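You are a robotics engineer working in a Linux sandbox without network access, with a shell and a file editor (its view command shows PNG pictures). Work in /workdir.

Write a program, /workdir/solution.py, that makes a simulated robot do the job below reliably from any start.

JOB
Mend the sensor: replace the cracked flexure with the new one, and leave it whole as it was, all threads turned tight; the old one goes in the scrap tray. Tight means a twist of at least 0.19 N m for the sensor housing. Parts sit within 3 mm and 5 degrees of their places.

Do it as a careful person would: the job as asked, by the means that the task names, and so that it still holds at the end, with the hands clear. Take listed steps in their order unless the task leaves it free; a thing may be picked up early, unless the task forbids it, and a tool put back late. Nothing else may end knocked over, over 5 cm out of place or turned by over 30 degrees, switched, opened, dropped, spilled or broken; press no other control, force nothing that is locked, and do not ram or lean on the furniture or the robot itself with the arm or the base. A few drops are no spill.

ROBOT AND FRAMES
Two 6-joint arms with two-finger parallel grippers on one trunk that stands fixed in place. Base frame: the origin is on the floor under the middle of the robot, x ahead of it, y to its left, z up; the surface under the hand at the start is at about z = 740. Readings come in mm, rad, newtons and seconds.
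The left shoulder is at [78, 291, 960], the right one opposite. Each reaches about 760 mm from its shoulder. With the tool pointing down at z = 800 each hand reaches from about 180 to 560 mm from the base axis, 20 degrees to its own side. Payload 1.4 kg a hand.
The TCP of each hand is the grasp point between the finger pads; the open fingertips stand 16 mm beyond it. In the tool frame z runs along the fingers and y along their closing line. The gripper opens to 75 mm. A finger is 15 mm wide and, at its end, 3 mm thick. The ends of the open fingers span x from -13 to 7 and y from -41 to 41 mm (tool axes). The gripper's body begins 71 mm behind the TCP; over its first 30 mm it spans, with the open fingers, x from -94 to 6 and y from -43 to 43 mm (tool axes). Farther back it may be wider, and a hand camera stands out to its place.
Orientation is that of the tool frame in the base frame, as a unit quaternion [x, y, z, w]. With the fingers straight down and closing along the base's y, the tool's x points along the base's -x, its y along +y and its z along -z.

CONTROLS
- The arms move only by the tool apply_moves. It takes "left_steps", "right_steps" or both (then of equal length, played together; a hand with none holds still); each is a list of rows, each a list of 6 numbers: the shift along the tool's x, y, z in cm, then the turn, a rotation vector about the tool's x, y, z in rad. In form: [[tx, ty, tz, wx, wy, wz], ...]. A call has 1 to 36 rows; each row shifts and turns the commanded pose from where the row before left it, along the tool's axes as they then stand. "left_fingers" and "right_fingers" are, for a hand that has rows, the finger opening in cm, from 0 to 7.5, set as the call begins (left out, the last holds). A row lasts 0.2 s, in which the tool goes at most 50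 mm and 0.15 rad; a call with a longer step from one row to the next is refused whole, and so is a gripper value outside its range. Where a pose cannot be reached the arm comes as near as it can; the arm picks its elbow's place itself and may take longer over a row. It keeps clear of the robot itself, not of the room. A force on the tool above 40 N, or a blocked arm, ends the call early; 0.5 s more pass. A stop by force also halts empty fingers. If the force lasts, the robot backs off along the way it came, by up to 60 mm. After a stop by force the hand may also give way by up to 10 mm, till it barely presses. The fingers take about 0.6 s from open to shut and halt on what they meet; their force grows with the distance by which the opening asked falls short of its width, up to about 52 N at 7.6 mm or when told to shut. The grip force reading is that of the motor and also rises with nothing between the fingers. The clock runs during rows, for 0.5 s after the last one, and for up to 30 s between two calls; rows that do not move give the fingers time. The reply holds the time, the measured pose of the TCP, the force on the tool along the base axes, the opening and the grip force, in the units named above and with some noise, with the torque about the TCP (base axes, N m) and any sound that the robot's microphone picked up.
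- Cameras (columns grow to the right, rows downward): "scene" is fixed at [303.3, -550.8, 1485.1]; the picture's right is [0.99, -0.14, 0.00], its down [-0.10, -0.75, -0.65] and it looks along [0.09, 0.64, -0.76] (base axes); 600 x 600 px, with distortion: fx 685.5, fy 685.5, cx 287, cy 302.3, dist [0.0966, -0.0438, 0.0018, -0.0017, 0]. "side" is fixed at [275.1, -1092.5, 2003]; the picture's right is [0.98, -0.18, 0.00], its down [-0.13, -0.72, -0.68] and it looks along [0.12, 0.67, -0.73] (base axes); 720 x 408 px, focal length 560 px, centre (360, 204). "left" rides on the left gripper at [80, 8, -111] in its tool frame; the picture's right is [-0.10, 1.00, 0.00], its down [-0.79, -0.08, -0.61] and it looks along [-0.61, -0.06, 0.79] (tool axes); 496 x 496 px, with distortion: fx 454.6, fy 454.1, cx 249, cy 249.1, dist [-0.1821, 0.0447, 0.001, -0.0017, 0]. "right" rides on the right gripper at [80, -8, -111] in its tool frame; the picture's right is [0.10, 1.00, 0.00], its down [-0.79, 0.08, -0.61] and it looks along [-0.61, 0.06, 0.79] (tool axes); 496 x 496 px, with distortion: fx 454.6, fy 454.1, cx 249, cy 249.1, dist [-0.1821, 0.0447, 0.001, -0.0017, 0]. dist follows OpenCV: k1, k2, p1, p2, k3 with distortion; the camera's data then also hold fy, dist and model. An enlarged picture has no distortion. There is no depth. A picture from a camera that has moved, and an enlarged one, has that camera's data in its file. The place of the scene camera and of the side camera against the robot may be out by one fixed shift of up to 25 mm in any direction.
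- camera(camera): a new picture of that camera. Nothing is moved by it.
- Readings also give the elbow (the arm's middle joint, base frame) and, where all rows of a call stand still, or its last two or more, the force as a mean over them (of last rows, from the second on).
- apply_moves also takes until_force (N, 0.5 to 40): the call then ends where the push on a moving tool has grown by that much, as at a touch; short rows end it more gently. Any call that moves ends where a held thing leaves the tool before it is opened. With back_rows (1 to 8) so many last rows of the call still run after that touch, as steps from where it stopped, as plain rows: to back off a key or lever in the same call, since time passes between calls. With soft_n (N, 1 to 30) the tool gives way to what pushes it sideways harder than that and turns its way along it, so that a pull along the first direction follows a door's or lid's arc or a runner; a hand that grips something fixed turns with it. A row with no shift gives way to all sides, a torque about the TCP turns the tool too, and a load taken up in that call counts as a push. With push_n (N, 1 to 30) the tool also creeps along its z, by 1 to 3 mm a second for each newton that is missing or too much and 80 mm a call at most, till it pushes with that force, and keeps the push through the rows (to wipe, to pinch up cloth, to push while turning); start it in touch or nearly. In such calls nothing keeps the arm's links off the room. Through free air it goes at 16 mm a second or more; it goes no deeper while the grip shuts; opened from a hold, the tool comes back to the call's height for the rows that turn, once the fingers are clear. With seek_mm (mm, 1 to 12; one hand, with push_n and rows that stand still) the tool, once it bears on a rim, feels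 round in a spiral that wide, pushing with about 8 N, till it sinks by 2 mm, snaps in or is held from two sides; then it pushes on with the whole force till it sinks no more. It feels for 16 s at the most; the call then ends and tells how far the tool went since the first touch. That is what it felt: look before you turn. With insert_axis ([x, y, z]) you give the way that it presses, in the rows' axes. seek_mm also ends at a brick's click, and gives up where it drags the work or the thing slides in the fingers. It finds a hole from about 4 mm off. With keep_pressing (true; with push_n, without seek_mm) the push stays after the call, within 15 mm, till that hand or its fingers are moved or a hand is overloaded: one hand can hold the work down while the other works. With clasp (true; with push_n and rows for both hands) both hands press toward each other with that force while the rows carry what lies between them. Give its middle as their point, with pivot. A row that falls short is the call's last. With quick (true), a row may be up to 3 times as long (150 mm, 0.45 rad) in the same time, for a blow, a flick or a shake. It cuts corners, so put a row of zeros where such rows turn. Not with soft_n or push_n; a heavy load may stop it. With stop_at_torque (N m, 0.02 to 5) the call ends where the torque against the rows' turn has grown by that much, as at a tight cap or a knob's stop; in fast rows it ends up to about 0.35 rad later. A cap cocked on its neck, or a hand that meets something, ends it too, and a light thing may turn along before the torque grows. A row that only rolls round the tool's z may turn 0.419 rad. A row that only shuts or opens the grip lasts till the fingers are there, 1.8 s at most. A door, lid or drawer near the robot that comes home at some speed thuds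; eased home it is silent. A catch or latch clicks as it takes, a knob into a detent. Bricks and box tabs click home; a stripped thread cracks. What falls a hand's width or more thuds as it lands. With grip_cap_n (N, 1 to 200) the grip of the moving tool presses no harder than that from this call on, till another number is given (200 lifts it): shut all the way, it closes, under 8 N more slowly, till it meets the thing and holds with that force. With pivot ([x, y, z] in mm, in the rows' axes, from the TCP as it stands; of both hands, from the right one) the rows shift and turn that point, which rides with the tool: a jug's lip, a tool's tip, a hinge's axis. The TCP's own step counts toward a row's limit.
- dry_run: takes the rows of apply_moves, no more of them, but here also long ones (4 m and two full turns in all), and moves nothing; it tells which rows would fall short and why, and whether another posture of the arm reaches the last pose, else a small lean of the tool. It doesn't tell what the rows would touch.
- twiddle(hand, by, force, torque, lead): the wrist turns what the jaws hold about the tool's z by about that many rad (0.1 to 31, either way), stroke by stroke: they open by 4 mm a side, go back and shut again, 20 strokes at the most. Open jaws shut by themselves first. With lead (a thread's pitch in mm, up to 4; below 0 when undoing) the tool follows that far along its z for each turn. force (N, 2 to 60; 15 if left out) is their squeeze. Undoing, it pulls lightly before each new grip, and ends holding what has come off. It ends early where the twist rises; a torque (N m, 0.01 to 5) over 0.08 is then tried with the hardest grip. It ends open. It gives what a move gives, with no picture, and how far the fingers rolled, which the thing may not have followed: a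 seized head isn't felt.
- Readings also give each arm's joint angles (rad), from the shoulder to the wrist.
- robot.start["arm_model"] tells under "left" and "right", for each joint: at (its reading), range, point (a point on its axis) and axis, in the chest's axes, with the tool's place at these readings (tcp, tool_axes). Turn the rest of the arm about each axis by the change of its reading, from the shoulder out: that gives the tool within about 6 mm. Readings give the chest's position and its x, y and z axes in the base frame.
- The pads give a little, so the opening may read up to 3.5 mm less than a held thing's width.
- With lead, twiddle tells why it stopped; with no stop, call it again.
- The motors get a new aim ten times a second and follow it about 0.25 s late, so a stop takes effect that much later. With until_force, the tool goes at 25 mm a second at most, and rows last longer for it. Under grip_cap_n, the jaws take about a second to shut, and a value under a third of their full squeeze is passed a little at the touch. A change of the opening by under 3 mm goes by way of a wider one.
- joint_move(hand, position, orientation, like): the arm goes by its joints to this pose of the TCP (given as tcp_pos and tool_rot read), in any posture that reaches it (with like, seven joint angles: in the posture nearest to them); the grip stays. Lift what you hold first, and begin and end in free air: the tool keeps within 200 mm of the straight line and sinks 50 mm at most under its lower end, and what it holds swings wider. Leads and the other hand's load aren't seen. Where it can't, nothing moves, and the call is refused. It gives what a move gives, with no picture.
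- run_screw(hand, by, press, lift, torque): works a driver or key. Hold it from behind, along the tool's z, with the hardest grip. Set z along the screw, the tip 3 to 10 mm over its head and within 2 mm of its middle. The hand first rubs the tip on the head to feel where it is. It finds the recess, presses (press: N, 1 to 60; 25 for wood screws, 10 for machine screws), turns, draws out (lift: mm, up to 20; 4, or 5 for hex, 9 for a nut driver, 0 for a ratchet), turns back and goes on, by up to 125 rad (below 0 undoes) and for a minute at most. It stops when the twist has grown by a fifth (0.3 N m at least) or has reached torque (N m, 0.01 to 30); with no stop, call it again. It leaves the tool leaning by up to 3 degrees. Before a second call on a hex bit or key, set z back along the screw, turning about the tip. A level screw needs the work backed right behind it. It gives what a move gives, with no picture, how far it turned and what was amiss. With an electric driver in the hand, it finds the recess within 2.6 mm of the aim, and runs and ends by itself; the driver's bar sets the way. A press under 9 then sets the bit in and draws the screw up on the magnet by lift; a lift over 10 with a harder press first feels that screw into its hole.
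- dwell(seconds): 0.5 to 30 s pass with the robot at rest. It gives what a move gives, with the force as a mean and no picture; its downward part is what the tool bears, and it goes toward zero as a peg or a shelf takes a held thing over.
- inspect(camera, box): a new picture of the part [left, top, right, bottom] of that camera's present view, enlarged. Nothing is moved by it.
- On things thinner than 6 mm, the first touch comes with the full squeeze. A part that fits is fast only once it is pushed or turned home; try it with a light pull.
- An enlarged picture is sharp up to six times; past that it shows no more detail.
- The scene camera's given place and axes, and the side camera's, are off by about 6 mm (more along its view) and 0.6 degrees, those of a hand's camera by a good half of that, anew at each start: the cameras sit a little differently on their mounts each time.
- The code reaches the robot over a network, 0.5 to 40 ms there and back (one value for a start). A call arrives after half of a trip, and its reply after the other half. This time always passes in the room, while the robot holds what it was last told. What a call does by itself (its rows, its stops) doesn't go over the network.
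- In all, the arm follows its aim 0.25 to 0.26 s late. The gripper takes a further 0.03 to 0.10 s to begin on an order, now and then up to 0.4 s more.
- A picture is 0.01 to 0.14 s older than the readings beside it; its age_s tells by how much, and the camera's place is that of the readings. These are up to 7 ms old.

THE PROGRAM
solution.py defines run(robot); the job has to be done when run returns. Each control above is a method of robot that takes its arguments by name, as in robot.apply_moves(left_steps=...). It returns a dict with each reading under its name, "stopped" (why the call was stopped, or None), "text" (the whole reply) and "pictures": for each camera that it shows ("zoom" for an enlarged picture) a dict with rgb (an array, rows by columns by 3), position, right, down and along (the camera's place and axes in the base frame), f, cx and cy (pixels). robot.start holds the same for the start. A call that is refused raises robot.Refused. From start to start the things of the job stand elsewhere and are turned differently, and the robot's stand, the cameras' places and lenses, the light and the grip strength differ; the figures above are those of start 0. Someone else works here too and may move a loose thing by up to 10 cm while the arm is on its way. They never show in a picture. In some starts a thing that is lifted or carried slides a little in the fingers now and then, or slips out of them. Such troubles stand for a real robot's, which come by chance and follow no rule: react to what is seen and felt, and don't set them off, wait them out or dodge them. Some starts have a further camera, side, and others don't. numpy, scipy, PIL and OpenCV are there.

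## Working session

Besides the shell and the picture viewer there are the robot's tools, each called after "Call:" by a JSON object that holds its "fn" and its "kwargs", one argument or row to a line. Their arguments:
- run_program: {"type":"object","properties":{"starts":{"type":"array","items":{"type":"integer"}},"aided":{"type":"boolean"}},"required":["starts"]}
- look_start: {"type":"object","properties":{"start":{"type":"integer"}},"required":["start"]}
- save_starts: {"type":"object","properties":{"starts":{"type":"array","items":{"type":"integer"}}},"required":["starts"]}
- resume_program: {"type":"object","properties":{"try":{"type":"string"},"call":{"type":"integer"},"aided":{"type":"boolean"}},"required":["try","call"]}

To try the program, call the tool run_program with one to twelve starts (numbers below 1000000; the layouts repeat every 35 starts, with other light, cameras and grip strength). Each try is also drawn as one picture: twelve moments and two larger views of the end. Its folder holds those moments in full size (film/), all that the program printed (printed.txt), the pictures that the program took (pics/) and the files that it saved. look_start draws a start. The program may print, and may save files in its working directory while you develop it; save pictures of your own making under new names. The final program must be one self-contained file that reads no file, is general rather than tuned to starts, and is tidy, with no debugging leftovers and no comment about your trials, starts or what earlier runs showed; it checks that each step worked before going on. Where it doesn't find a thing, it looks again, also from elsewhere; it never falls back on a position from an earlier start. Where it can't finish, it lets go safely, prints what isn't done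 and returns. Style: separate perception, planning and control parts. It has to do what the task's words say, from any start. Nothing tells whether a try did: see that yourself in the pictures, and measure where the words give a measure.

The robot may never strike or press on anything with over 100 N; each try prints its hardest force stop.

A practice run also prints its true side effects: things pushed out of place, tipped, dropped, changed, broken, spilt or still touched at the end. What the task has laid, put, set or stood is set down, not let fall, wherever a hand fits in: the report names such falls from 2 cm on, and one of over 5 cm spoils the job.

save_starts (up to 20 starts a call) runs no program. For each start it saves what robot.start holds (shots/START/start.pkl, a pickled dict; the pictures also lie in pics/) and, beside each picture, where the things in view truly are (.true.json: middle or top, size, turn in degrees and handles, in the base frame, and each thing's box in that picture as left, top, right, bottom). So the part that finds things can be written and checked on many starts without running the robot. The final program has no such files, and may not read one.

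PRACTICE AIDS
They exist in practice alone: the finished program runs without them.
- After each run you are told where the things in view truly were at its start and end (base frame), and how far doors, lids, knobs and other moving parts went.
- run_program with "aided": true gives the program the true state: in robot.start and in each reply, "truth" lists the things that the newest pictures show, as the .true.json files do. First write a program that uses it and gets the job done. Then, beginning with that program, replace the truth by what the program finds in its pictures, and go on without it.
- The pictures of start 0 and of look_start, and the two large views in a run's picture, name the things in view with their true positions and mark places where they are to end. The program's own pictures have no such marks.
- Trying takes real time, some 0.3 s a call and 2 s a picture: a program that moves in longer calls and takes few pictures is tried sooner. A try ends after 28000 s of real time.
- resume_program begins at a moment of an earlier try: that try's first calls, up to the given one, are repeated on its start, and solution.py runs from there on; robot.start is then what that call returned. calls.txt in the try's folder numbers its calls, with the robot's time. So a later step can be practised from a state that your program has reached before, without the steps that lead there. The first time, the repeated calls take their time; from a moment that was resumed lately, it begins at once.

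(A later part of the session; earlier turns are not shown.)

```bash
cd /workdir; cat src/e_planning.py
```

```text
# ======================================================================== planning

PINCH, WRIST = np.array([-1.0, 0, 11]), np.array([-44.0, 0, -240])
FINGERTIP = [(-4, 0, 18), (5.8, 0, 18)]
FAR, NEAR = 70.0, 28.0  # how far back from a grasp the hand stops to look
YAWS, PITCHES = np.arange(36) * np.pi / 18, np.array([-0.5, -0.35, -0.2, 0.0, 0.2, 0.35, 0.55, 0.7])
SLANTS = np.array([-0.75, -0.68, -0.6, -0.5, -0.4, -0.15, 0.15, 0.5, 0.6, 0.7, 0.8, 0.9])  # pitches for fallen parts
ON_SIDE, OVERTURNED = 1.0, 2.2  # leans from which on a part counts as such
HOPELESS = 100.0
TRUNK = [Box((-300, -450, 0), (164, 450, 868)), *(Cylinder(60, 0, 1060, (60, side * 300)) for side in (-1, 1))]


def hand_shape(gap):
    """The hand as points in the tool's frame, each with the radius of the matter round it."""
    z = np.array([17.5, 10, 3, -10, -22, -35, -48, -62])
    back, thick = np.interp(-z, [-16.3, 10, 62], [-4, -27, -72]), np.interp(-z, [-16.3, 10, 62], [3.3, 7.5, 33])
    finger = np.vstack([np.c_[0 * z + 6, 0 * z, z], np.c_[0 * z + 6, thick, z], np.c_[back, 0 * z, z],
                        np.c_[back / 2, thick / 2, z]])
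    shape = [(*point, 0) for side in (-1, 1) for point in on_finger(finger, gap, side)]
    shape += [(x, y, -82, 15) for x in (-80, -55, -30, -5) for y in (-55, -28, 0, 28, 55)]
    shape += [(80, -10, -126, 23), (80, 10, -126, 23), (103, 0, -137, 8)]
    shape += [(30, 0, -125, 30), (-44, 0, -150, 45), (-44, 0, -220, 45)]
    return np.array(shape)


def load_shape(hand):
    if hand.load is None:
        return np.zeros((0, 4))
    points = apply(hand.held, np.vstack([hand.load.hull(), np.zeros(3)]))
    return np.c_[points, np.zeros(len(points))]


def spread_over(poses, shape):
    return shape[:, :3] @ poses[:, :3, :3].transpose(0, 2, 1) + poses[:, None, :3, 3]


def headroom(poses, shape, things, margins):
    """How far a shape at each pose could sink before it comes, by each margin, too near a thing or meets the table."""
    points = spread_over(poses, shape)
    low = points[..., 2] - shape[:, 3]
    room = np.tile(low.min(1) - TABLE, (len(margins), 1))
    for T, solids in things:
        local = apply(inv(T), points)
        for solid in solids:
            beside, over = solid.beside(local) - shape[:, 3], low - T[2, 3] - solid.top
            room = np.minimum(room, [np.where(beside < margin, over, np.inf).min(1) for margin in margins])
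    return room


def grasp_of(part, yaw, pitch):
    """The tool's pose in the frame of a part that it holds."""
    T = tool_pose((0, 0, 0), yaw, pitch)
    return pose([*-apply(T, PINCH)[:2], part.tip - apply(T, FINGERTIP)[:, 2].min()]) @ T


def grasps_of(part, T):
    """Grasps of a part at the pose T, a row for each way of gripping and a column for each of YAWS, and their prices.

    A part on its side or overturned is best taken aslant, so that the wrist can give it a quarter turn.
    """
    if lean_of(T) < ON_SIDE:
        rows, price = [grasp_of(part, 0, pitch) for pitch in PITCHES], 3 * np.abs(PITCHES - 0.25)[:, None] + 0 * YAWS
    elif lean_of(T) > OVERTURNED:
        rows = [part.overturned(np.eye(4)) @ grasp_of(part, 0, pitch) for pitch in SLANTS]
        price = 5 * np.abs(np.abs(SLANTS) - 0.7)[:, None] + 0 * YAWS
    else:
        frame = inv(T) @ upright(apply(T, part.middle) - part.tip * UP, np.arctan2(T[1, 2], T[0, 2]))
        ways = np.array(list(itertools.product((6.0, 4.0, 2.0), (0, np.pi), SLANTS)))
        rows = [frame @ raised(grasp_of(part, yaw, pitch), -depth) for depth, yaw, pitch in ways]
        rows = [raised(grasp, max(0, 2.5 - apply(grasp, FINGERTIP)[:, 2].min())) for grasp in rows]
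        price = (5 * np.abs(np.abs(ways[:, 2]) - 0.7) + 1.5 * (6 - ways[:, 0]))[:, None] + HOPELESS * (YAWS > 0)
    return np.array([[upright((0, 0, 0), yaw) @ grasp for yaw in YAWS] for grasp in rows]), price


class Site:
    """A place for a pile: its pose T there, and how deep it slides in. price makes a site less welcome."""

    def __init__(self, kind, T, depth=0.0, price=0.0):
        self.kind, self.T, self.depth, self.price = kind, T, depth, price

    @property
    def mouth(self):
        return self.T[2, 3] + self.depth

    def turns(self, pile):
        """The columns of YAWS by which a pile may be turned here. A stack goes back on the pins as it was."""
        if self.kind == "base" and pile.foot.pinned:
            return [0] if len(pile.parts) > 1 else [0, len(YAWS) // 2]
        return list(range(len(YAWS)))


class Bench:
    """What is known of the table and the things on it."""

    STEP, HALF = 5.0, 420.0

    def __init__(self, base):
        self.base, self.tower, self.piles = base, list(AS_FOUND), [Pile([NEW], None)]
        self.tray = self.spares = None
        self.unscrewed, self.tight = 0.0, True  # the housing: its turn from the tight seat, and whether that was felt
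        ticks = np.arange(-self.HALF, self.HALF + 1, self.STEP)
        self.cells = np.stack(np.meshgrid(ticks, ticks, [0], indexing="ij"), -1)[:, :, 0] + base[:3, 3]
        self.bare = np.zeros(self.cells.shape[:2], bool)

    def pile_of(self, part):
        return next((pile for pile in self.piles if part in pile.parts), None)

    def seat(self, part):
        """Where a part goes on the base; the housing only gets to the start of its thread."""
        height = part.seat + THREAD_LENGTH * (part is HOUSING)
        mouth = HOUSING.seat + HOUSING.height if part is STYLUS else PIN_TOP
        return Site("base", raised(self.base, height), mouth - height)

    def site(self, kind):
        if kind == "tray":
            return Site(kind, raised(self.tray, TRAY_FLOOR), TRAY_WALL - TRAY_FLOOR)
        return Site(kind, self.spares @ pose([*SOCKET.xy, SOCKET.low]), SOCKET.high - SOCKET.low)

    def fixtures(self):
        """Poses and solids of the base, the tray and the spares board, as far as they are found."""
        found = [(self.base, [*PLATE, COLLAR, BOSS, *PINS, *stacked(self.tower, 0)[0]]),
                 (self.tray, TRAY), (self.spares, [SPARES, SOCKET])]
        return [(at_height(T, TABLE), solids) for T, solids in found if T is not None]

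    def floor(self, point):
        """The height of the table, or of the fixture on it, under a point."""
        tops = [solids[0].top for T, solids in self.fixtures() if solids[0].beside(apply(inv(T), point)) < 0]
        return TABLE + max(tops, default=0)

    def grounded(self, pile, T):
        """The pose T of a pile, raised onto what it rests on if it was measured lower."""
        hull = apply(T, pile.hull())
        lowest = hull[hull[:, 2].argmin()]
        return raised(T, max(0, min(self.floor(lowest), self.floor(T[:3, 3])) - lowest[2] - 1))

    def occupied(self, pile, T):
        """Whether another ring is known to be where this one would be at T."""
        known = [(raised(self.base, part.seat), part) for part in self.tower]
        known += [(other.T @ pose((part.seat - other.foot.seat) * UP), part)
                  for other in self.piles if other.T is not None for part in other.parts]
        return pile.foot.pinned and any(norm(apply(F, part.middle) - apply(T, pile.foot.middle)) < 6
                                        for F, part in known if part.pinned and part not in pile.parts)

    def astray(self):
        """The piles that lie on the base, and the rings that don't lie flat on the table, the highest first."""
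        def propped(pile):
            underside = pile.T[2, 3] + pile.foot.body.radius * np.sin(lean_of(pile.T))
            high = pile.fallen and underside > self.floor(pile.T[:3, 3]) + 7
            return pile.foot.pinned and (high or lean_of(pile.T) > ON_SIDE)

        piles = sorted((pile for pile in self.piles if pile.T is not None), key=lambda pile: -pile.T[2, 3])
        return [pile for pile in piles if apart(pile.T, self.base) < 60 or propped(pile)]

    def things(self, but=None):
        """Poses and solids of all that is known, or feared, to stand on the table."""
        things = self.fixtures()
        for pile in (pile for pile in self.piles if pile is not but):
            for T in [site.T for site in pile.hints] if pile.T is None else [self.grounded(pile, pile.T)]:
                hull, middle = apply(T, pile.hull()), apply(T, pile.height / 2 * UP) * [1, 1, 0]
                radius = np.linalg.norm((hull - middle)[:, :2], axis=1).max()
                things.append((pose(middle), [Cylinder(radius, 0, hull[:, 2].max())]))
        return things

    def away_from(self, point):
        return np.linalg.norm((self.cells - point)[..., :2], axis=2)

    def on_table(self, point):
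        """Whether bare table or known things surround a point, as they don't a picture on the leaflet."""
        around = np.abs(self.away_from(point) - 50) < 10
        return around.any() and (self.bare | (self.beside_things() < 14))[around].mean() > 0.3

    def beside_things(self):
        return np.min([solid.beside(apply(inv(T), self.cells)) for T, solids in self.things() for solid in solids], 0)

    def room_in(self, cells):
        return cv2.distanceTransform(cells.astype(np.uint8), cv2.DIST_L2, 5) * self.STEP

    def strangeness(self, points):
        """How much of each row of points hangs low over cells that show neither bare table nor a known thing."""
        room = self.room_in(self.bare | (self.beside_things() < 14))
        ij = np.clip(np.round((points - self.cells[0, 0])[..., :2] / self.STEP), 0, len(room) - 1).astype(int)
        return ((room[ij[..., 0], ij[..., 1]] < 8) * np.exp((TABLE - points[..., 2]) / 25)).sum(1)

    def free_spots(self, count=5):
        """Roomy spots on the table near the base."""
        room = np.minimum(self.room_in(self.bare), self.beside_things() - 8)
        price = self.away_from(self.base[:3, 3]) / 100 + np.maximum(62 - room, 0) / 8 + HOPELESS * (room < 34)
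        price += np.maximum(255 - self.cells[..., 0], 0) / 25 + np.maximum(self.cells[..., 0] - self.base[0, 3], 0) / 100
        return [Site("table", pose(self.cells[i, j]), price=-value)
                for _, i, j, value in peaks(-price[None], count, 9) if -value < HOPELESS]


class Planner:
    """Chooses hands, grasps, viewpoints and ways."""

    def __init__(self, hands, bench=None):
        self.hands, self.bench, self.failed = hands, bench, []

    def home(self, hand):
        return hand.trunk @ tool_pose([330, hand.chain.shoulder[1], 1130], 0.0, 0.8)

    def things(self, hand, but=None):
        return [(hand.trunk, TRUNK), *(self.bench.things(but) if self.bench else [])]

    def strain(self, hand, poses, shape, but=None, clear=1.2):
        """What speaks against each pose: joints near their limits, the other arm's side, things, past failures."""
        readings, margin = hand.as_read(poses)
        strain = np.where(margin < 0.06, HOPELESS, 12 * np.maximum(0.35 - margin, 0) ** 1.5)
        strain += np.maximum(-np.sign(hand.chain.shoulder[1]) * poses[:, 1, 3] - 110, 0) / 50
        kept = strain < HOPELESS
        if kept.any():
            tight = headroom(poses[kept], shape, self.things(hand, but), (3, 8, 15)) < clear
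            against = headroom(readings[kept], shape[shape[:, 3] > 0], [(np.eye(4), TRUNK)], (0,))[0] < 0
            strain[kept] += [HOPELESS, 2, 0.7] @ tight + HOPELESS * against
        for side, T in self.failed:
            if side == hand.side:
                turn = np.linalg.norm(rotvec(poses[:, :3, :3] @ T[:3, :3].T), axis=1)
                strain += 5 * np.exp(-(np.linalg.norm(poses[:, :3, 3] - T[:3, 3], axis=1) / 90) ** 2 - (turn / 0.3) ** 2)
        return strain

    def cost(self, hand, pile, T, grasps, depth):
        """The cost of each grasp for working on a pile at the pose T, coming, looking and going included."""
        shape, tools = hand_shape(pile.opening), T @ grasps
        cost = self.strain(hand, tools, shape, pile)
        for stations in (backed(tools, FAR), raised(tools, depth + 25)):
            kept = cost < HOPELESS
            if kept.any():
                cost[kept] = np.maximum(cost[kept], self.strain(hand, stations[kept], shape, pile))
        target, eyes = apply(T, pile.foot.body.high * UP), (backed(tools, 40) @ hand.mount)[:, :3, 3]
        for F, solids in self.bench.things(pile):
            aside = [solid for solid in solids if solid.beside(apply(inv(F), target)) > 22]
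            cost += 5 * ~in_sight(apply(inv(F), eyes), apply(inv(F), target), [s for s in aside if s.top + F[2, 3] > target[2] + 15], 12)
        return cost + 0.5 * self.bench.strangeness(spread_over(tools, shape))

    def taking(self, hand, pile):
        """The table of grasps for a pile where it lies, and that of their costs."""
        T = self.bench.grounded(pile, pile.T)
        grasps, cost = grasps_of(pile.foot, T)
        cost[cost < HOPELESS] += self.cost(hand, pile, T, grasps[cost < HOPELESS], pile.depth)
        rows = np.argsort(cost.min(1))[:max(1, min(12, (cost.min(1) < HOPELESS).sum()))]
        return grasps[rows], cost[rows]

    def hems_in(self, other, pile):
        """Whether the pile would be much harder to take if the other one were on the bench too."""
        without = min(self.taking(hand, pile)[1].min() for hand in self.hands)
        self.bench.piles.append(other)
        beside = min(self.taking(hand, pile)[1].min() for hand in self.hands)
        self.bench.piles.remove(other)
        note('hems in', without, beside)  #D
        return beside > without + 2.5

    def choose_grasp(self, pile, sites, busy):
        """The hand and the grasp that serve best both to take the pile and to bring it to one of the sites."""
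        best = (HOPELESS, None, None)
        for hand in self.hands:
            grasps, take = self.taking(hand, pile)
            grasps = grasps.reshape(-1, 4, 4)
            for site in sites if take.min() < best[0] else ():
                bring = self.cost(hand, pile, self.bench.grounded(pile, site.T), grasps, site.depth)
                bring = np.min([np.roll(bring.reshape(take.shape), -turn, 1) for turn in site.turns(pile)], 0)
                total = (take + bring).ravel() + site.price + 2.0 * (hand is not busy)
                best = min(best, (total.min(), hand, grasps[total.argmin()]), key=lambda choice: choice[0])
        note('grasp', pile.name, best[0], best[1] and best[1].side, best[1] and np.degrees(np.arcsin(-best[2][2, 0])))  #D
        return best[1:]

    def choose_site(self, hand, sites, yaw=None):
        """The site for what the hand holds, and by how much the pile is to be turned in it."""
        pile, best = hand.load, (HOPELESS, None, None)
        for site in sites:
            turns = YAWS[site.turns(pile)]
            grasps = np.array([spun(pose(3 * UP), turn) for turn in turns]) @ inv(hand.held)
            cost = self.cost(hand, pile, self.bench.grounded(pile, site.T), grasps, site.depth) + site.price
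            cost += 0.3 * np.abs(wrap(yaw_of(site.T @ grasps) - (yaw_of(hand.pose) if yaw is None else yaw)))
            best = min(best, (cost.min(), site, turns[cost.argmin()]), key=lambda choice: choice[0])
        note('site', pile.name, best[0], best[1] and (best[1].kind, best[1].T[:3, 3], best[2]))  #D
        return best[1:]

    def choose_arc(self, hands, busy):
        """The hand, the pitch and the widest range of yaws for turning the housing."""
        seat, pile, best = self.bench.seat(HOUSING), Pile([HOUSING], None), (0.0, None, 0.0, 0.0, 0.0)
        for hand, pitch in itertools.product(hands, (0.0, 0.2, 0.35)):
            yaws = hand.chain.bearing(seat.T[:3, 3]) + np.arange(-24, 25) * 0.1
            grasps = np.array([grasp_of(HOUSING, yaw, pitch) for yaw in yaws])
            cost = self.cost(hand, pile, pose(seat.T[:3, 3]), grasps, seat.depth)
            for good, run in itertools.groupby(range(len(yaws)), lambda k: cost[k] < min(cost.min() + 1.3, HOPELESS)):
                run = list(run)
                worth = (min(len(run), 36) - 3 * cost[run].mean() - 8 * abs(pitch - 0.2) - 6 * (hand is not busy))
                if good and len(run) > 12 and worth + HOPELESS > best[0]:
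                    spare = max(0, len(run) - 36) * 0.05
                    best = (worth + HOPELESS, hand, pitch, yaws[run[0]] + spare, yaws[run[-1]] - spare)
        if best[1] is None:
            raise Trouble("no hand has room to turn the housing")
        note('arc', best[0], best[1].side, *best[2:])  #D
        return best[1:]

    def viewpoint(self, hand, target, distance, swing=0.0, pitch=0.15):
        """A tool pose that has the target ahead of the fingers, turned by about swing from the arm's bearing."""
        ahead = apply(hand.mount, distance * unit(np.array([0.28, -0.34, 1] if hand.load else [0, -0.22, 1])))
        options = np.array(list(itertools.product(np.arange(-6, 7) * 0.3, (-0.5, -0.3, -0.1, 0.05, 0.2, 0.35, 0.5))))
        bearing = hand.chain.bearing(target)
        poses = np.array([tool_pose(target, bearing + yaw, lean) for yaw, lean in options]) @ pose(-ahead)
        cost = self.strain(hand, poses, np.vstack([hand_shape(75), load_shape(hand)]), clear=20 if hand.load else 35)
        cost += np.abs(options[:, 0] - swing) + 3 * np.abs(options[:, 1] - pitch)
        cost += [20 * ~in_sight(target[None], eye, TRUNK, 10)[0] for eye in (poses @ hand.mount)[:, :3, 3]]
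        return poses[cost.argmin()], cost.min()

    def routes(self, hand, goal):
        """Ways to the goal, the most direct first. A load stays as low as the things under it allow."""
        start, loaded = hand.pose, hand.load is not None
        pace, beside, over = (16, 18, 14) if loaded else (30, 28, 25)
        shape = np.vstack([hand_shape(hand.gap), load_shape(hand)])
        middle = (start[:3, 3] + goal[:3, 3]) / 2
        middle[0], middle[2] = np.clip(middle[0], 300, 400), max(middle[2], 860)
        via, routes = tool_pose(middle, hand.chain.bearing(middle), 0.25), []
        direct = [np.array(sweep(hand, start, goal, pivot, pace)) for pivot in (np.zeros(3), WRIST)]
        for poses in direct * loaded:
            poses[1:-1, 2, 3] = min(start[2, 3], goal[2, 3])
        round_about = [np.array(sweep(hand, start, via, pivot, pace) + sweep(hand, via, goal, pivot, pace))
                       for pivot in (np.zeros(3), WRIST)]
        for rank, poses in enumerate([*direct, hand.chain.between(start, goal, pace), *round_about]):
            robot, *others = self.things(hand)
            room = np.minimum(headroom(poses, shape, [robot], (2,))[0] + 8, headroom(poses, shape, others, (beside,))[0])
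            z = poses[:, 2, 3] + np.maximum(over - room, 0)
            steps = np.abs(np.arange(len(z)) - np.arange(len(z))[:, None])
            poses[:, 2, 3] = (z - 1.5 * pace * np.maximum(steps - 1, 0)).max(1)
            way = [*line(start, poses[0], pace), *poses, *line(poses[-1], goal, pace)]
            margin = hand.as_read(np.array(way[1:]))[1].min() if z.max() < 1200 else -np.inf
            routes.append((min(margin, 0.05) - 1e-3 * (rank > 1) - 1e-5 * len(way), way))
        return [way for margin, way in sorted(routes, key=lambda route: -route[0]) if margin > -0.1]


def sweep(hand, A, B, pivot, pace):
    """Poses from A to B: the tool's point pivot goes straight, and the wrist turns the way round that it can."""
    bearings = [hand.chain.bearing(T[:3, 3]) for T in (A, B)]
    yaws = [bearing + wrap(yaw_of(T) - bearing) for T, bearing in zip((A, B), bearings)]
    A, B = (pose(apply(T, pivot), rot(-yaw * UP) @ T[:3, :3]) for T, yaw in zip((A, B), yaws))
    way, turn = offset(A, B), yaws[1] - yaws[0]
    count = int(max(1, norm(way[:3]) / pace, np.hypot(turn, norm(way[3:])) / 0.12)) + 1
    return [displaced(displaced(A, way * s), np.r_[0, 0, 0, 0, 0, yaws[0] + turn * s]) @ pose(-pivot)
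            for s in np.linspace(0, 1, count + 1)]
```

```bash
cd /workdir; cat src/f_scout.py
```

```text
# ================================================================= moving and looking

class Worker:
    """Moves one hand at a time about the bench and keeps the bench up to date with what it sees."""

    def __init__(self, robot):
        self.robot, self.hands = robot, [Hand(robot, side) for side in ("left", "right")]
        self.planner, self.bench = Planner(self.hands), None
        self.busy, self.clues, self.last_seen = None, {}, []

    def travel(self, hand, goal, gap=None, then=()):
        """Bring the hand to goal, provided that it could go on through the poses then."""
        hand.start_afresh()
        for way in self.planner.routes(hand, goal)[:3]:
            if hand.can_follow([*way, *then]):
                hand.follow(way, gap=gap)
                return
        self.planner.failed.append((hand.side, goal))
        raise Moved(f"the {hand.side} hand has no way to where it should go")

    def rest(self, hand):
        if norm(offset(hand.pose, self.planner.home(hand))[:3]) > 60:
            self.travel(hand, self.planner.home(hand))

    def use(self, hand):
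        """Make room for this hand, and let it learn its errors if it is new to the work."""
        for other in self.hands:
            if other is not hand:
                self.rest(other)
        self.busy = hand
        for swing, pitch in ((0.0, 0.3), (0.9, 0.1), (-0.9, 0.1), (0.4, 0.0), (-0.4, 0.4)):
            if self.bench and hand.sightings < 4:
                self.look_from(hand, self.bench.base[:3, 3] + 25 * UP, 270, swing, pitch)

    # ---- one picture

    def sight(self, hand, unsure=(), picture=None):
        """A picture, with the hand's pose and its hold on its load brought up to date from it."""
        view = hand.look(picture)
        keep(view, 'sight', tool=hand.pose, held=hand.held, load=hand.load and [p.name for p in hand.load.parts], base=self.bench.base, tower=[p.name for p in self.bench.tower], gap=hand.gap)  #D
        if hand.load and not hand.blind:
            self.measure_hold(hand, view)
        if hand.load:
            view = view.without([apply(hand.pose @ hand.held, solid.hull(1.5)) for solid in hand.load.solids])
        self.register(hand, view.without(self.hulls()), unsure)
        view.place = hand.pose @ hand.mount
        if hand.sightings:
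            self.bench.bare |= bare_table(view, self.bench.base[:3, 3], Bench.HALF, Bench.STEP)
        return view

    def hulls(self, but=None):
        """The loose piles as convex bodies; for the sake of the pile but, the parts on the base instead of it."""
        bench = self.bench
        things = [(pile.T, pile.solids) for pile in bench.piles if pile.T is not None and pile is not but]
        if but and (but.T is None or apart(but.T, bench.base) > 60):
            things.append((bench.base, stacked(bench.tower, 0)[0]))
        return [apply(T, solid.hull(2)) for T, solids in things for solid in solids]

    def register(self, hand, view, unsure):
        """Correct the hand's pose by the base, if that is in view."""
        base, tool, model = self.bench.base, hand.pose, base_model(self.bench.tower, unsure)
        if view.shows(view.project(apply(base, model(apply(inv(base), view.place[:3, 3]))[0]))).sum() < 60:
            show(view, 'nobase')  #D
            return
        doubt = 4 * turned(hand.pose_doubt(), base[:3, :3].T)
        fit = best_fit(view, model, base, doubt, apply(inv(base), tool[:3, 3]), enough=0.72)
        if hand.sightings < 3 and not fit.holds(0.7, 130):
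            fit = find_base(view, self.bench.tower, yaw_of(base) + np.array([-0.12, 0, 0.12]), unsure)
            if not (fit and fit.holds(0.65, 120)):
                show(view, 'basemiss', fit)  #D
                return
            fit = Fit(view, model, fit.T, doubt, NARROW, apply(inv(fit.T), tool[:3, 3]))
        note('  base', fit.share, fit.count); show(view, 'base', fit)  #D
        if fit.holds(0.58, 50):
            hand.learn(base @ inv(fit.T) @ tool, 9 * turned(fit.cov, base[:3, :3]))

    def measure_hold(self, hand, view):
        pile, guess = hand.load, hand.pose @ hand.held
        axes = rot(yaw_of(hand.pose) * UP)
        fit = fit_pile(view, pile, guess, turned(spread(0.4, 0.3, 1.5, 0.008, 0.02, 0.03), axes), tries=1)
        for slide in range(0, int(pile.foot.height - pile.foot.tip), 8):
            if fit.share < 0.7:
                other = fit_pile(view, pile, raised(guess, -slide), turned(spread(4, 1.5, 6, 0.04, 0.15, 0.15), axes))
                fit = other if other.merit > 1.4 * fit.merit else fit
        note('  hold', pile.name, fit.share, fit.count, offset(hand.held, inv(hand.pose) @ fit.T) * DEG)  #D
        if not fit.holds(0.5 if len(pile.parts) == 1 else 0.58, 40):
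            show(view, 'holdmiss', fit); keep(view, 'holdmiss', guess=guess, parts=[p.name for p in pile.parts])  #D
            raise Trouble(f"the {pile.name} is not seen in the fingers")
        hand.held = inv(hand.pose) @ fit.T
        show(view, 'held', fit)  #D

    def observe(self, view, pile, reach=0.0, least=0.6):
        """Bring the pile's pose up to date; it may have been moved by up to reach. Tells whether it was seen."""
        view, guess, screens = view.without(self.hulls(pile)), pile.T, screens_of(pile, pile.depth)

        def sound(fit):
            clear = pile.foot is STYLUS and fit.holds(0.5, 60) and colours_match(view, pile, fit.T)
            return (clear or fit.holds(least, 40)) and not self.bench.occupied(pile, fit.T)

        fit = fit_pile(view, pile, guess, spread(3, 3, 2.5, 0.02, 0.02, 0.08), screens, 3)
        if pile.foot in (OLD, NEW) and not pile.depth:
            crosswise = fit_pile(view, pile, spun(fit.T, np.pi / 2), spread(1, 1, 1, 0.02, 0.02, 0.03), tries=0)
            fit = best_of([fit, crosswise])
        if fit.share < 0.72:
            fit = best_of([fit, fit_pile(view, pile, guess, spread(5, 5, 5, 0.12, 0.12, 0.15), screens, 12)])
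        if reach and not sound(fit):
            fit = find_pile(view, pile, guess[:3, 3], reach, yaw_of(guess)) or fit
        note('  observe', pile.name, fit.share, fit.count, offset(guess, fit.T) * DEG, truth_of(self.robot, pile, fit.T))  #D
        show(view, 'observe', fit)  #D
        if not sound(fit):
            keep(view, 'obsmiss', guess=guess, parts=[p.name for p in pile.parts])  #D
            return False
        pile.T = fit.T
        return True

    def observe_site(self, view, kind):
        """Bring the pose of the tray or the spares board up to date. Tells whether it was seen."""
        bench = self.bench
        fit = (fit_tray if kind == "tray" else fit_spares)(view.without(self.hulls()), getattr(bench, kind))
        note('  site', kind, fit.share, fit.count, offset(getattr(bench, kind), fit.T) * DEG); show(view, kind, fit)  #D
        if fit.holds(0.6, 35):
            setattr(bench, kind, levelled(fit.T, [*SOCKET.xy, SOCKET.high] if kind == "spares" else [0, 0, 0]))
        return fit.holds(0.6, 35)

    # ---- searching

    def find_sensor(self):
        """Pin the work frame to the sensor's base."""
        def base_in(hand, picture=None):
            view = hand.look(picture)
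            fit = find_base(view, AS_FOUND, np.arange(24) * np.pi / 24)
            note('find base', hand.side, fit and (fit.share, fit.count, fit.T[:3, 3])); show(view, 'find', fit)  #D
            return [np.r_[fit.T[:2, 3], wrap(yaw_of(fit.T), np.pi)]] if fit and fit.holds(0.65, 120) else []

        pictures = [(hand, self.robot.start["pictures"][hand.side]) for hand in self.hands]
        found = [place for hand, picture in pictures for place in base_in(hand, picture)]
        for y, x, hand in itertools.product((40, 180, -100), (400, 500, 300), self.hands):
            if found:
                break
            self.use(hand)
            if self.reach_viewpoint(hand, np.array([x, y, TABLE]), 370):
                found, pictures = base_in(hand), []
        if not found:
            raise Trouble("the sensor was not found")
        x, y, _ = np.mean(found, 0)
        yaw = found[0][2] + np.mean([wrap(place[2] - found[0][2], np.pi) for place in found])
        self.bench = self.planner.bench = Bench(upright([x, y, TABLE], yaw))
        for hand, picture in pictures:
            self.gather(hand, self.sight(hand, picture=picture))

    def reach_viewpoint(self, hand, target, distance, swing=0.0, pitch=0.15):
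        goal, cost = self.planner.viewpoint(hand, target, distance, swing, pitch)
        note('viewpoint', hand.side, target, cost, goal[:3, 3])  #D
        try:
            if cost < HOPELESS:
                self.travel(hand, goal, None if hand.load else 75)
        except Moved:
            return False
        return cost < HOPELESS

    def look_from(self, hand, target, distance, swing=0.0, pitch=0.15):
        """Look at a place and note clues to all that is missing."""
        if self.reach_viewpoint(hand, target, distance, swing, pitch):
            view = self.sight(hand)
            self.gather(hand, view)
            return view

    def look_at(self, target, distance, swing=0.0, pitch=0.15):
        """The same with the hand that is best placed for it; a hand that holds something stays in use."""
        hands = [hand for hand in self.hands if hand.load] or self.hands
        hand = min(hands, key=lambda h: self.planner.viewpoint(h, target, distance, swing, pitch)[1] + 3 * (h is not self.busy))
        self.use(hand)
        return self.look_from(hand, target, distance, swing, pitch)

    def missing(self):
        return [*(pile for pile in self.bench.piles if pile.T is None),
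                *(kind for kind in ("tray", "spares") if getattr(self.bench, kind) is None)]

    def must_search(self):
        """Lost parts wait while a hand is full, or while something lies astray that may cover them."""
        wait = self.bench.astray() or any(hand.load for hand in self.hands)
        return any(not (wait and isinstance(thing, Pile)) for thing in self.missing())

    def gather(self, hand, view):
        """Note where missing things seem to be."""
        if not hand.sightings:
            return
        bench, middle = self.bench, view.aim_at(TABLE)
        for thing in self.missing():
            if thing == "tray":
                T, score = match_patch(view, "red", (55, 55), TABLE + 12, middle, 260)
            elif thing == "spares":
                T, score = match_patch(view, "green", SPARES.high[:2], TABLE + SPARES.top, middle, 260)
            else:
                fits = [*self.at_hints(view, thing), find_pile(view.without(self.hulls(thing)), thing, middle, 260)]
                fit = best_of(fit for fit in fits if fit and bench.on_table(fit.T[:3, 3])
                              and not bench.occupied(thing, fit.T))
                T, score = (fit.T, fit.share - 0.15) if fit and fit.count > 30 else (None, 0)
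                show(view, 'clue', fit)  #D
            note('  clue', getattr(thing, 'name', thing), score, None if T is None else T[:3, 3])  #D
            if score > 0.25:
                self.clues.setdefault(thing, []).append((score, T))

    def at_hints(self, view, pile):
        """Fits of a lost pile in, or on the mouth of, the site that it came from or was meant for."""
        view = view.without(self.hulls())
        for site in pile.hints:
            for rise in {0, site.depth * pile.foot.pinned}:
                doubt = spread(4, 4, 8, 0.1, 0.1, 0.1)
                fit = fit_pile(view, pile, raised(site.T, rise), doubt, screens_of(pile, site.depth))
                if fit.T[2, 3] > site.T[2, 3] - 7 and colours_match(view, pile, fit.T):
                    yield fit

    def confirm(self, thing, T, swing):
        """Take a closer look at a clue."""
        bench, is_pile = self.bench, isinstance(thing, Pile)
        view = self.look_at(T[:3, 3], 210 if is_pile else 270, swing)
        if view is None:
            return
        if is_pile:
            in_socket = thing.foot is STYLUS and lean_of(T) < 0.3
            depths = [site.mouth - T[2, 3] for site in thing.hints if apart(site.T, T) < 25]
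            thing.T, thing.depth = T, max([(SOCKET.high - SOCKET.low) * in_socket, *depths])
            seen = self.observe(view, thing, 40, 0.7 if lean_of(T) > 0.2 else 0.62)
            if not (seen and colours_match(view.without(self.hulls(thing)), thing, thing.T)):
                thing.T = None
        elif thing == "tray":
            bench.tray = match_patch(view, "red", (55, 55), TABLE + 12, T[:3, 3], 70)[0]
            if not self.observe_site(view, "tray"):
                bench.tray = None
        else:
            board, score = match_patch(view, "green", SPARES.high[:2], TABLE + SPARES.top, T[:3, 3], 70)
            fit = best_of([fit_spares(view.without(self.hulls()), spun(board, turn), True) for turn in (0, np.pi)])
            note('  board', score, board[:3, 3], 'socket', fit.share, fit.count, fit.T[:3, 3]); show(view, 'socket', fit)  #D
            if score > 0.3 and fit.holds(0.6, 70):
                bench.spares = levelled(fit.T, [*SOCKET.xy, SOCKET.high])

    def follow_clues(self, swing, least):
        for thing in self.missing():
            for _ in range(3):
                clues = sorted(self.clues.pop(thing, []), key=lambda clue: -clue[0])
                if thing not in self.missing() or not clues or clues[0][0] < least:
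                    self.clues[thing] = clues if thing in self.missing() else []
                    break
                self.confirm(thing, clues[0][1], swing)
                self.clues[thing] = [clue for clue in self.clues.get(thing, []) + clues if apart(clue[1], clues[0][1]) > 30]

    def search(self):
        """Look round, first where things were last seen, until there is something to go on with."""
        around = [(-130, 0), (-90, -190), (-90, 190), (70, -170), (70, 170), (110, 0), (-190, -230), (-190, 230)]
        places = [*self.last_seen[::-1][:2], *(self.bench.base[:3, 3] + [x, y, 0] for x, y in around)]
        for swing, distance in ((0.0, 340), (0.8, 280), (-0.8, 280)):
            for place in places:
                self.follow_clues(swing, 0.42)
                if not self.must_search():
                    return
                self.look_at(np.r_[max(place[0], 230), place[1], TABLE], distance, swing)
            self.follow_clues(swing, 0.0)
        if self.must_search():
            raise Trouble("not found: " + ", ".join(getattr(thing, "name", thing) for thing in self.missing()))
```

```bash
cd /workdir; cat src/g_job.py
```

```text
# ======================================================================== handling

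GRIP, TURNING_GRIP, HARD_GRIP = 25, 28, 45  # N
TIGHT = 0.33  # N m as read: the twist asked for, the joints' friction and a reserve
NUDGES = [(0, 0), (0, 0), (1.6, 0), (-1.6, 0), (0, 1.6), (0, -1.6)]


class Fitter(Worker):
    """Takes, carries, sets down and screws the sensor's parts."""

    def grip(self, hand, pile, force):
        hand.close(force)
        if abs(hand.gap - pile.width + 0.8) > 2.5:
            gap = hand.gap
            hand.open(pile.opening)
            raise Trouble(f"the fingers shut to {gap:.0f} mm, not on the {pile.name}")

    def approach(self, hand, pile, grasp, unsure=()):
        """Bring the open fingers round a pile, looking at it on the way."""
        planned, fitted = pile.T, pile not in self.bench.piles
        self.travel(hand, backed(planned @ grasp, FAR), pile.opening, [planned @ grasp])
        for back in (NEAR, 0.0, None):
            view = self.sight(hand, unsure)
            if not fitted and not self.observe(view, pile, 130 if back else 0):
                if back is not None:
                    self.lose(pile)
                    raise Moved(f"the {pile.name} is not where it was")
            change = offset(planned, pile.T)
            if norm(change[:3]) > 15 or norm(change[3:]) > 0.2:
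                raise Moved(f"the {pile.name} lies otherwise than was thought")
            if back is not None:
                hand.make_up()
                if hand.go(backed(pile.T @ grasp, back), 10 if back else 5, until_force=12):
                    hand.go(backed(hand.pose, 20))
                    raise Trouble(f"the fingers met something on the way to the {pile.name}")
        hand.settle(pile.T @ grasp, 1.0)
        note('at grasp', offset(pile.T @ grasp, hand.pose) * DEG)  #D

    def lose(self, pile):
        """Count each part of a pile as missing; of the hints, those near its last place stay."""
        bench, hints = self.bench, [site for site in pile.hints if apart(site.T, pile.T) < 50]
        bench.piles = [other for other in bench.piles if other is not pile]
        bench.bare &= bench.away_from(pile.T[:3, 3]) > 200
        self.last_seen.append(pile.T[:3, 3])
        for part in pile.parts[::-1]:
            rise = part.seat - pile.foot.seat
            sites = [Site(site.kind, raised(site.T, rise), max(0, site.depth - rise)) for site in hints]
            bench.piles.append(Pile([part], None, hints=sites, fallen=True))

    def lift(self, hand, pile):
        """Take the gripped pile out of what it sits in."""
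        bench = self.bench
        hand.load, hand.held = pile, centred(inv(hand.pose) @ pile.T, pile)
        pile.hints, pile.fallen, pile.misses = [Site("origin", pile.T, pile.depth)], False, 0
        bench.tower = [part for part in bench.tower if part not in pile.parts]
        bench.piles = [other for other in bench.piles if other is not pile]
        top = hand.pose[2, 3] + pile.depth + 17
        for _ in range(4):
            if not hand.shift(top - hand.pose[2, 3], 5, until_force=15):
                self.sight(hand)
                return
            hand.aim = displaced(hand.aim, offset(hand.aim, hand.reading) * [1, 1, 0, 0, 0, 0])
        raise Trouble(f"the {pile.name} does not come free")

    def fetch(self, hand, pile, grasp):
        self.use(hand)
        self.approach(hand, pile, grasp)
        self.grip(hand, pile, GRIP)
        self.lift(hand, pile)

    def lower(self, hand, tool, beyond):
        """Go down towards the pose tool until the load bears. Returns how high over it that was."""
        for force in (8, 10, 13, 13, 13):
            before = hand.pose[2, 3]
            touched = hand.go(raised(tool, -beyond), 3, until_force=force)
            height = hand.pose[2, 3] - tool[2, 3]
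            if not touched or height < 3 or (before - hand.pose[2, 3] < 2 and force > 10):
                break
        note('lowered', height, offset(tool, hand.pose) * DEG)  #D
        return height

    def bring(self, hand, site, turn):
        """Carry the load to its site and lower it until it rests there."""
        pile, snug, planned = hand.load, site.kind in ("base", "spares"), site.T

        def tool(height, nudge=(0, 0)):
            return pose([*nudge, height]) @ spun(site.T, turn) @ inv(hand.held)

        def look():
            view = self.sight(hand)
            if site.kind in ("tray", "spares"):
                if not self.observe_site(view, site.kind):
                    self.last_seen.append(site.T[:3, 3])
                    setattr(self.bench, site.kind, None)
                    raise Moved(f"the {site.kind} is not where it was")
                site.T = self.bench.site(site.kind).T
                if apart(site.T, planned) > 20:
                    raise Moved(f"the {site.kind} lies otherwise than was thought")
            hand.make_up()

        pile.hints.append(Site(site.kind, spun(site.T, turn), site.depth))
        inject(self, hand, backed(tool(site.depth + 12), 18))  #D
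        self.travel(hand, backed(tool(site.depth + 12), 18), then=[tool(site.depth + 5), tool(0)])
        look()
        for nudge in NUDGES if snug else NUDGES[:1]:
            hand.go(tool(site.depth + 12, nudge), 8)
            if snug:
                look()
                hand.go(tool(site.depth + 4, nudge), 4)
                hand.settle(tool(site.depth + 4, nudge), height=False)
                if self.robot.truth: self.robot.camera(camera='scene'); note('over site', truth_of(self.robot, pile, hand.pose @ hand.held), offset(tool(site.depth + 4, nudge), hand.pose) * DEG)  #D
            height = self.lower(hand, tool(0, nudge), 7 if snug else 12)
            if height < (4.5 if snug else 7):
                return
            hand.shift(site.depth + 20 - height, 5)
        self.planner.failed.append((hand.side, tool(0)))
        pile.misses += 1
        raise Trouble(f"the {pile.name} does not go down into its place")

    def release(self, hand, depth):
        """Open the fingers where the load now rests."""
        pile, hand.load = hand.load, None
        pile.T, pile.depth = hand.pose @ hand.held, depth
        self.bench.piles.append(pile)
        hand.open(pile.opening)

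    def put(self, hand, site, turn):
        """Set the load down in its site, and see that it stays there."""
        pile = hand.load
        self.bring(hand, site, turn)
        self.release(hand, site.depth)
        hand.go(backed(hand.pose, 45))
        if not self.observe(self.sight(hand), pile):
            self.lose(pile)
            raise Trouble(f"the {pile.name} is not seen where it was put")

    # ---- the housing's thread

    def turner(self, hand, pitch, yaw):
        """The tool's pose round the housing, as far as that is now unscrewed."""
        height = HOUSING.seat + np.clip(self.bench.unscrewed * LEAD, 0, THREAD_LENGTH)
        return pose(self.bench.base[:3, 3] + height * UP) @ grasp_of(HOUSING, yaw, pitch)

    def swing(self, hand, pitch, yaw, push=0.0, held=True, **options):
        """Turn the tool round the housing to this yaw. Tells whether the twist asked for stopped it."""
        bench = self.bench
        start = yaw + wrap(yaw_of(hand.pose) - yaw) if abs(wrap(yaw_of(hand.pose) - yaw)) < 1 else self.unwound(hand)
        turns = np.linspace(0, yaw - start, int(abs(yaw - start) / 0.135) + 2)[1:]
        hand.trim = np.zeros(6)
        stopped = hand.follow([raised(self.turner(hand, pitch, start + turn), held * turn * LEAD - push) for turn in turns],
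                              **options)
        if held:
            bench.unscrewed += (self.unwound(hand) if stopped else yaw) - start
        return stopped

    def unwound(self, hand):
        bearing = hand.chain.bearing(self.bench.base[:3, 3])
        return bearing + wrap(yaw_of(hand.pose) - bearing)

    def regrip(self, hand, pitch, yaw, force, look=True):
        """Let go of the housing, turn the open fingers back to this yaw and take it again."""
        hand.open(75)
        self.swing(hand, pitch, yaw, held=False)
        if look:
            self.sight(hand, [HOUSING])
        hand.settle(self.turner(hand, pitch, yaw), 1.5)
        self.grip(hand, Pile([HOUSING], None), force)

    def reach_housing(self, hand, pitch, start, end):
        """Bring the open fingers round the housing, having seen the base from both ends of the stroke."""
        self.use(hand)
        for yaw in (end, (start + end) / 2):
            self.travel(hand, backed(self.turner(hand, pitch, yaw), FAR - 15), 75)
            self.sight(hand, [HOUSING] * (not self.bench.tight))
        grasp = grasp_of(HOUSING, start, pitch)
        pile = Pile([HOUSING], self.turner(hand, pitch, start) @ inv(grasp))
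        self.approach(hand, pile, grasp, [HOUSING] * (not self.bench.tight))
        return pile

    def unscrew(self):
        """Turn the housing to the left until a light pull frees it, then lift it off."""
        bench, full = self.bench, THREAD_LENGTH / LEAD
        hand, pitch, low, high = self.planner.choose_arc(self.hands, self.busy)
        pile = self.reach_housing(hand, pitch, low, high)
        self.grip(hand, pile, HARD_GRIP if bench.tight else TURNING_GRIP)
        bench.tight = False
        for stroke in range(24):
            nearly = bench.unscrewed + high - low > full - 2
            self.swing(hand, pitch, high, -2.5 * nearly, **({"stop_at_torque": 0.3} if nearly else {}))
            note('stroke', bench.unscrewed, hand.twist, truth_of(self.robot, pile, None, True))  #D
            if nearly:
                start = hand.pose[2, 3]
                hand.shift(13, 3, until_force=12)
                note('pull', hand.pose[2, 3] - start)  #D
                if hand.pose[2, 3] - start > 6:
                    pile.T = hand.pose @ inv(grasp_of(HOUSING, yaw_of(hand.pose), pitch))
                    pile.depth = TABLE + PIN_TOP - pile.T[2, 3]
                    return self.lift(hand, pile)
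                hand.go(self.turner(hand, pitch, self.unwound(hand)))
            if bench.unscrewed > full + 12:
                break
            self.regrip(hand, pitch, low, TURNING_GRIP, stroke < 2)
        hand.open(75)
        raise Trouble("the housing does not come off its thread")

    def start_thread(self, hand):
        """Set the held housing on its thread, with the wrist wound back for the first stroke."""
        bench, site = self.bench, self.bench.seat(HOUSING)
        _, pitch, low, high = self.planner.choose_arc([hand], hand)
        turn = self.planner.choose_site(hand, [site], (low + high) / 2)[1]
        if turn is None:
            raise Trouble("the housing cannot be brought to the base as it is held")
        self.bring(hand, site, turn)
        self.release(hand, site.depth)
        bench.tower.append(bench.piles.pop().foot)
        bench.unscrewed, bench.tight = THREAD_LENGTH / LEAD, False

    def screw(self):
        """Turn the housing to the right until it seats, then on until the twist shows it tight."""
        bench = self.bench
        hand, pitch, low, high = self.planner.choose_arc(self.hands, self.busy)
        pile = self.reach_housing(hand, pitch, high, low)
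        self.grip(hand, pile, TURNING_GRIP)
        for stroke in range(24):
            stopped = self.swing(hand, pitch, low, 2.0 * (stroke < 2), stop_at_torque=0.22)
            note('stroke', bench.unscrewed, hand.twist, stopped, truth_of(self.robot, pile, None, True))  #D
            if stopped and self.tighten(hand, pitch, low, high):
                hand.open(75)
                return self.check_seat(hand)
            if bench.unscrewed < -12:
                break
            self.regrip(hand, pitch, high, TURNING_GRIP, stroke < 2)
        hand.open(75)
        raise Trouble("the housing does not get tight")

    def check_seat(self, hand):
        """See that the tight housing has come all the way down; if not, take it off for a new start."""
        bench, pile = self.bench, Pile([HOUSING], raised(self.bench.base, HOUSING.seat))
        hand.go(backed(hand.pose, FAR))
        seen = self.observe(self.sight(hand, [HOUSING]), pile)
        high = pile.T[2, 3] - TABLE - HOUSING.seat
        note('housing seat', seen, high, np.degrees(lean_of(pile.T)), bench.unscrewed)  #D
        if seen and high > 3.0 and bench.unscrewed > 6:
            self.unscrew()
            raise Trouble("the housing jammed before it was home")
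        bench.unscrewed, bench.tight = 0.0, True

    def tighten(self, hand, pitch, low, high):
        """Turn on against the resistance that was met. Tells whether the twist stays high enough."""
        if self.unwound(hand) < low + 0.7:
            self.regrip(hand, pitch, (low + high) / 2, TURNING_GRIP, False)
        twists = []
        for _ in range(3):
            self.swing(hand, pitch, self.unwound(hand) - 0.22)
            twists.append(hand.twist)
        note('tighten', twists, truth_of(self.robot, Pile([HOUSING], None), None, True))  #D
        return min(twists[1:]) > TIGHT


def centred(held, pile):
    """The pose of a pile in the tool's frame, with its middle drawn onto the fingers' middle."""
    return pose([0, -apply(held, (pile.foot.tip + 5) * UP)[1], 0]) @ held


# ============================================================================= job

MAX_STEPS, MAX_TROUBLES = 120, 14


class Job(Fitter):
    """Works from the state of the bench towards the mended sensor, one checked step at a time."""

    def sites_for(self, pile):
        """Where a pile should go now; none if it is to wait on the table."""
        bench = self.bench
        if pile.foot is OLD:
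            return [bench.site("tray")]
        due = OLD not in bench.tower and pile.foot is MENDED[len(bench.tower)] and pile.misses < 2
        due &= not any(other is not pile and apart(other.T, bench.base) < 60 for other in bench.astray())
        due &= bench.tight or HOUSING not in bench.tower
        due &= pile.foot is STYLUS or pile.T is None or lean_of(pile.T) < ON_SIDE
        return [bench.seat(pile.foot)] if due else [bench.site("spares")] if pile.foot is STYLUS else []

    def spots(self):
        """Free spots on the table; the hand looks round for more while there are none."""
        for x, y in ((-120, 90), (-120, -90), (90, -90), (90, 90)):
            spots = self.bench.free_spots()
            if spots and spots[0].price < 3.5:
                break
            self.look_at(self.bench.base[:3, 3] + [x, y, 0], 300)
        return self.bench.free_spots()

    def choices(self, pile):
        """Lists of sites for a pile, the best first. Last of all it may be laid on its side, to be taken anew."""
        yield self.sites_for(pile)
        if pile.foot is STYLUS:
            yield [self.bench.site("spares")]
        spots = self.spots()
        yield spots
        if len(pile.parts) == 1 and lean_of(pile.T) > ON_SIDE:
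            yield [Site("table", spun(spot.T, yaw) @ pile.foot.prone, price=spot.price)
                   for spot in spots[:2] for yaw in YAWS[::3]]

    def take(self, pile):
        """Pick up a pile or, if it is hemmed in, one that stands in its way."""
        near = [other for other in self.bench.piles if other is not pile and other.T is not None
                and apart(other.T, pile.T) < 120 and not self.sites_for(other)]
        for wanted in [pile, *sorted(near, key=lambda other: apart(other.T, pile.T))]:
            for sites in self.choices(wanted):
                hand, grasp = self.planner.choose_grasp(wanted, sites, self.busy)
                if hand:
                    return self.fetch(hand, wanted, grasp)
        if pile in self.bench.piles:
            self.lose(pile)
        raise Trouble(f"no hand can take the {pile.name}")

    def place(self, hand):
        """Bring the load to where it belongs or, failing that, to a free spot on the table."""
        bench, pile = self.bench, hand.load
        choices = (self.planner.choose_site(hand, sites) for sites in self.choices(pile))
        site, turn = next((choice for choice in choices if choice[0]), (None, None))
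        if site is None:
            pile.misses += 1
            raise Trouble(f"there is no room for the {pile.name}")
        if site.kind == "base" and pile.foot is HOUSING:
            return self.start_thread(hand)
        self.put(hand, site, turn)
        if site.kind == "base":
            miss = offset(site.T, pile.T)
            note('seated', pile.name, miss * DEG)  #D
            if norm(miss[:2]) > 3 or abs(miss[2]) > 4.5 or lean_of(pile.T) > 0.07:
                raise Trouble(f"the {pile.name} does not sit right")
            bench.piles.remove(pile)
            bench.tower += pile.parts
        elif pile.misses > 1 and pile.foot.pinned:
            self.lose(pile)  # its rings may not lie as was thought, so they are looked at afresh, one by one
        pile.misses = 0

    def take_off_top(self):
        bench = self.bench
        top, new, socket = bench.tower[-1], bench.pile_of(NEW), bench.site("spares")
        if top is HOUSING:
            self.spots()
            return self.unscrew()
        if top is STYLUS and self.planner.hems_in(Pile([STYLUS], socket.T), new):
            return self.take(new)
        parts = [top] if top in (STYLUS, OLD) else bench.tower[1:]
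        site = bench.seat(parts[0])
        self.take(Pile(parts, site.T, site.depth))

    def scrapped(self):
        pile, tray = self.bench.pile_of(OLD), self.bench.tray
        if pile is None or pile.T is None or tray is None:
            return False
        return np.abs(apply(inv(tray), pile.T[:3, 3])[:2]).max() < 32 and pile.T[2, 3] < TABLE + TRAY_FLOOR + 8

    def step(self):
        """Do what comes next. Tells whether anything was left to do."""
        bench, holder = self.bench, next((hand for hand in self.hands if hand.load), None)
        if self.must_search():
            self.search()
        elif holder:
            self.place(holder)
        elif bench.astray():
            self.take(bench.astray()[0])
        elif OLD in bench.tower:
            self.take_off_top()
        elif not self.scrapped():
            self.take(bench.pile_of(OLD))
        elif HOUSING in bench.tower and not bench.tight:
            self.screw()
        elif bench.tower != MENDED:
            self.take(bench.pile_of(MENDED[len(bench.tower)]))
        else:
            return False
        return True

    def recover(self):
        """After a failed step: see whether each load is still in the fingers, and how."""
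        for hand in self.hands:
            if hand.load:
                snapshot(self.robot, 'recover')  #D
                try:
                    hand.play([hand.aim] * 3)
                    if hand.gap > 3 and hand.load.misses < 3:
                        self.sight(hand)
                        continue
                except Trouble:
                    pass
                self.let_go(hand)
                snapshot(self.robot, 'lost')  #D

    def let_go(self, hand):
        """Count the load as missing. What is still in the fingers is set down by feel on a free spot."""
        pile = hand.load
        pile.T = hand.pose @ hand.held
        self.lose(pile)
        if hand.gap > 3:
            hand.held, hand.blind = inv(hand.pose) @ raised(pile.T, pile.foot.tip - pile.height), True
            try:
                site, turn = self.planner.choose_site(hand, self.spots())
                if site:
                    self.travel(hand, raised(spun(site.T, turn), 15) @ inv(hand.held))
            except Trouble as trouble:
                print(f"The {pile.name} is set down where it is: {trouble}.")
            hand.load, hand.blind = None, False
            self.lower(hand, at_height(hand.pose, TABLE + 14), 0)
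            self.last_seen.append(hand.pose[:3, 3])
        hand.load = None
        hand.open(pile.opening)
        hand.go(backed(hand.pose, 50))

    def undone(self):
        """What is still missing of the job, in words."""
        if self.bench is None or OLD in self.bench.tower:
            return ["the cracked flexure is still in the sensor"]
        left = [f"the {part.name} is not fitted" for part in MENDED if part not in self.bench.tower]
        left += ["the housing is not tight"] * (not self.bench.tight)
        return left + ["the cracked flexure is not in the scrap tray"] * (not self.scrapped())

    def work(self):
        if not self.bench:  #D
            self.find_sensor()  #D
        self.find_sensor()  #F
        troubles = 0
        for _ in range(MAX_STEPS):
            try:
                note('=== STEP', [p.name for p in self.bench.tower], [(p.name, None if p.T is None else p.T[:3, 3].round(1)) for p in self.bench.piles], [h.load and h.load.name for h in self.hands]); checkpoint(self, CALLS[0])  #D
                if not self.step():
                    return
            except Trouble as trouble:
                print(f"Trying again: {trouble}.")
                note('!!! TROUBLE', trouble)  #D
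                troubles += 1
                if troubles > MAX_TROUBLES:
                    raise
                self.recover()
        raise Trouble("too many steps")

    def withdraw(self):
        for hand in self.hands:
            try:
                if hand.load:
                    self.let_go(hand)
                self.rest(hand)
            except Trouble as trouble:
                print(f"The {hand.side} hand stays where it is: {trouble}.")


def run(robot):
    robot = Counted(robot)  #D
    job = Job(robot) if not RESUME else resumed(robot)  #D
    job = Job(robot)  #F
    try:
        job.work()
        print("The sensor is mended and the cracked flexure lies in the scrap tray.")
    except Trouble as trouble:
        print(f"Given up: {trouble}. Not done: {'; '.join(job.undone())}.")
    job.withdraw()
    note('END')  #D
```

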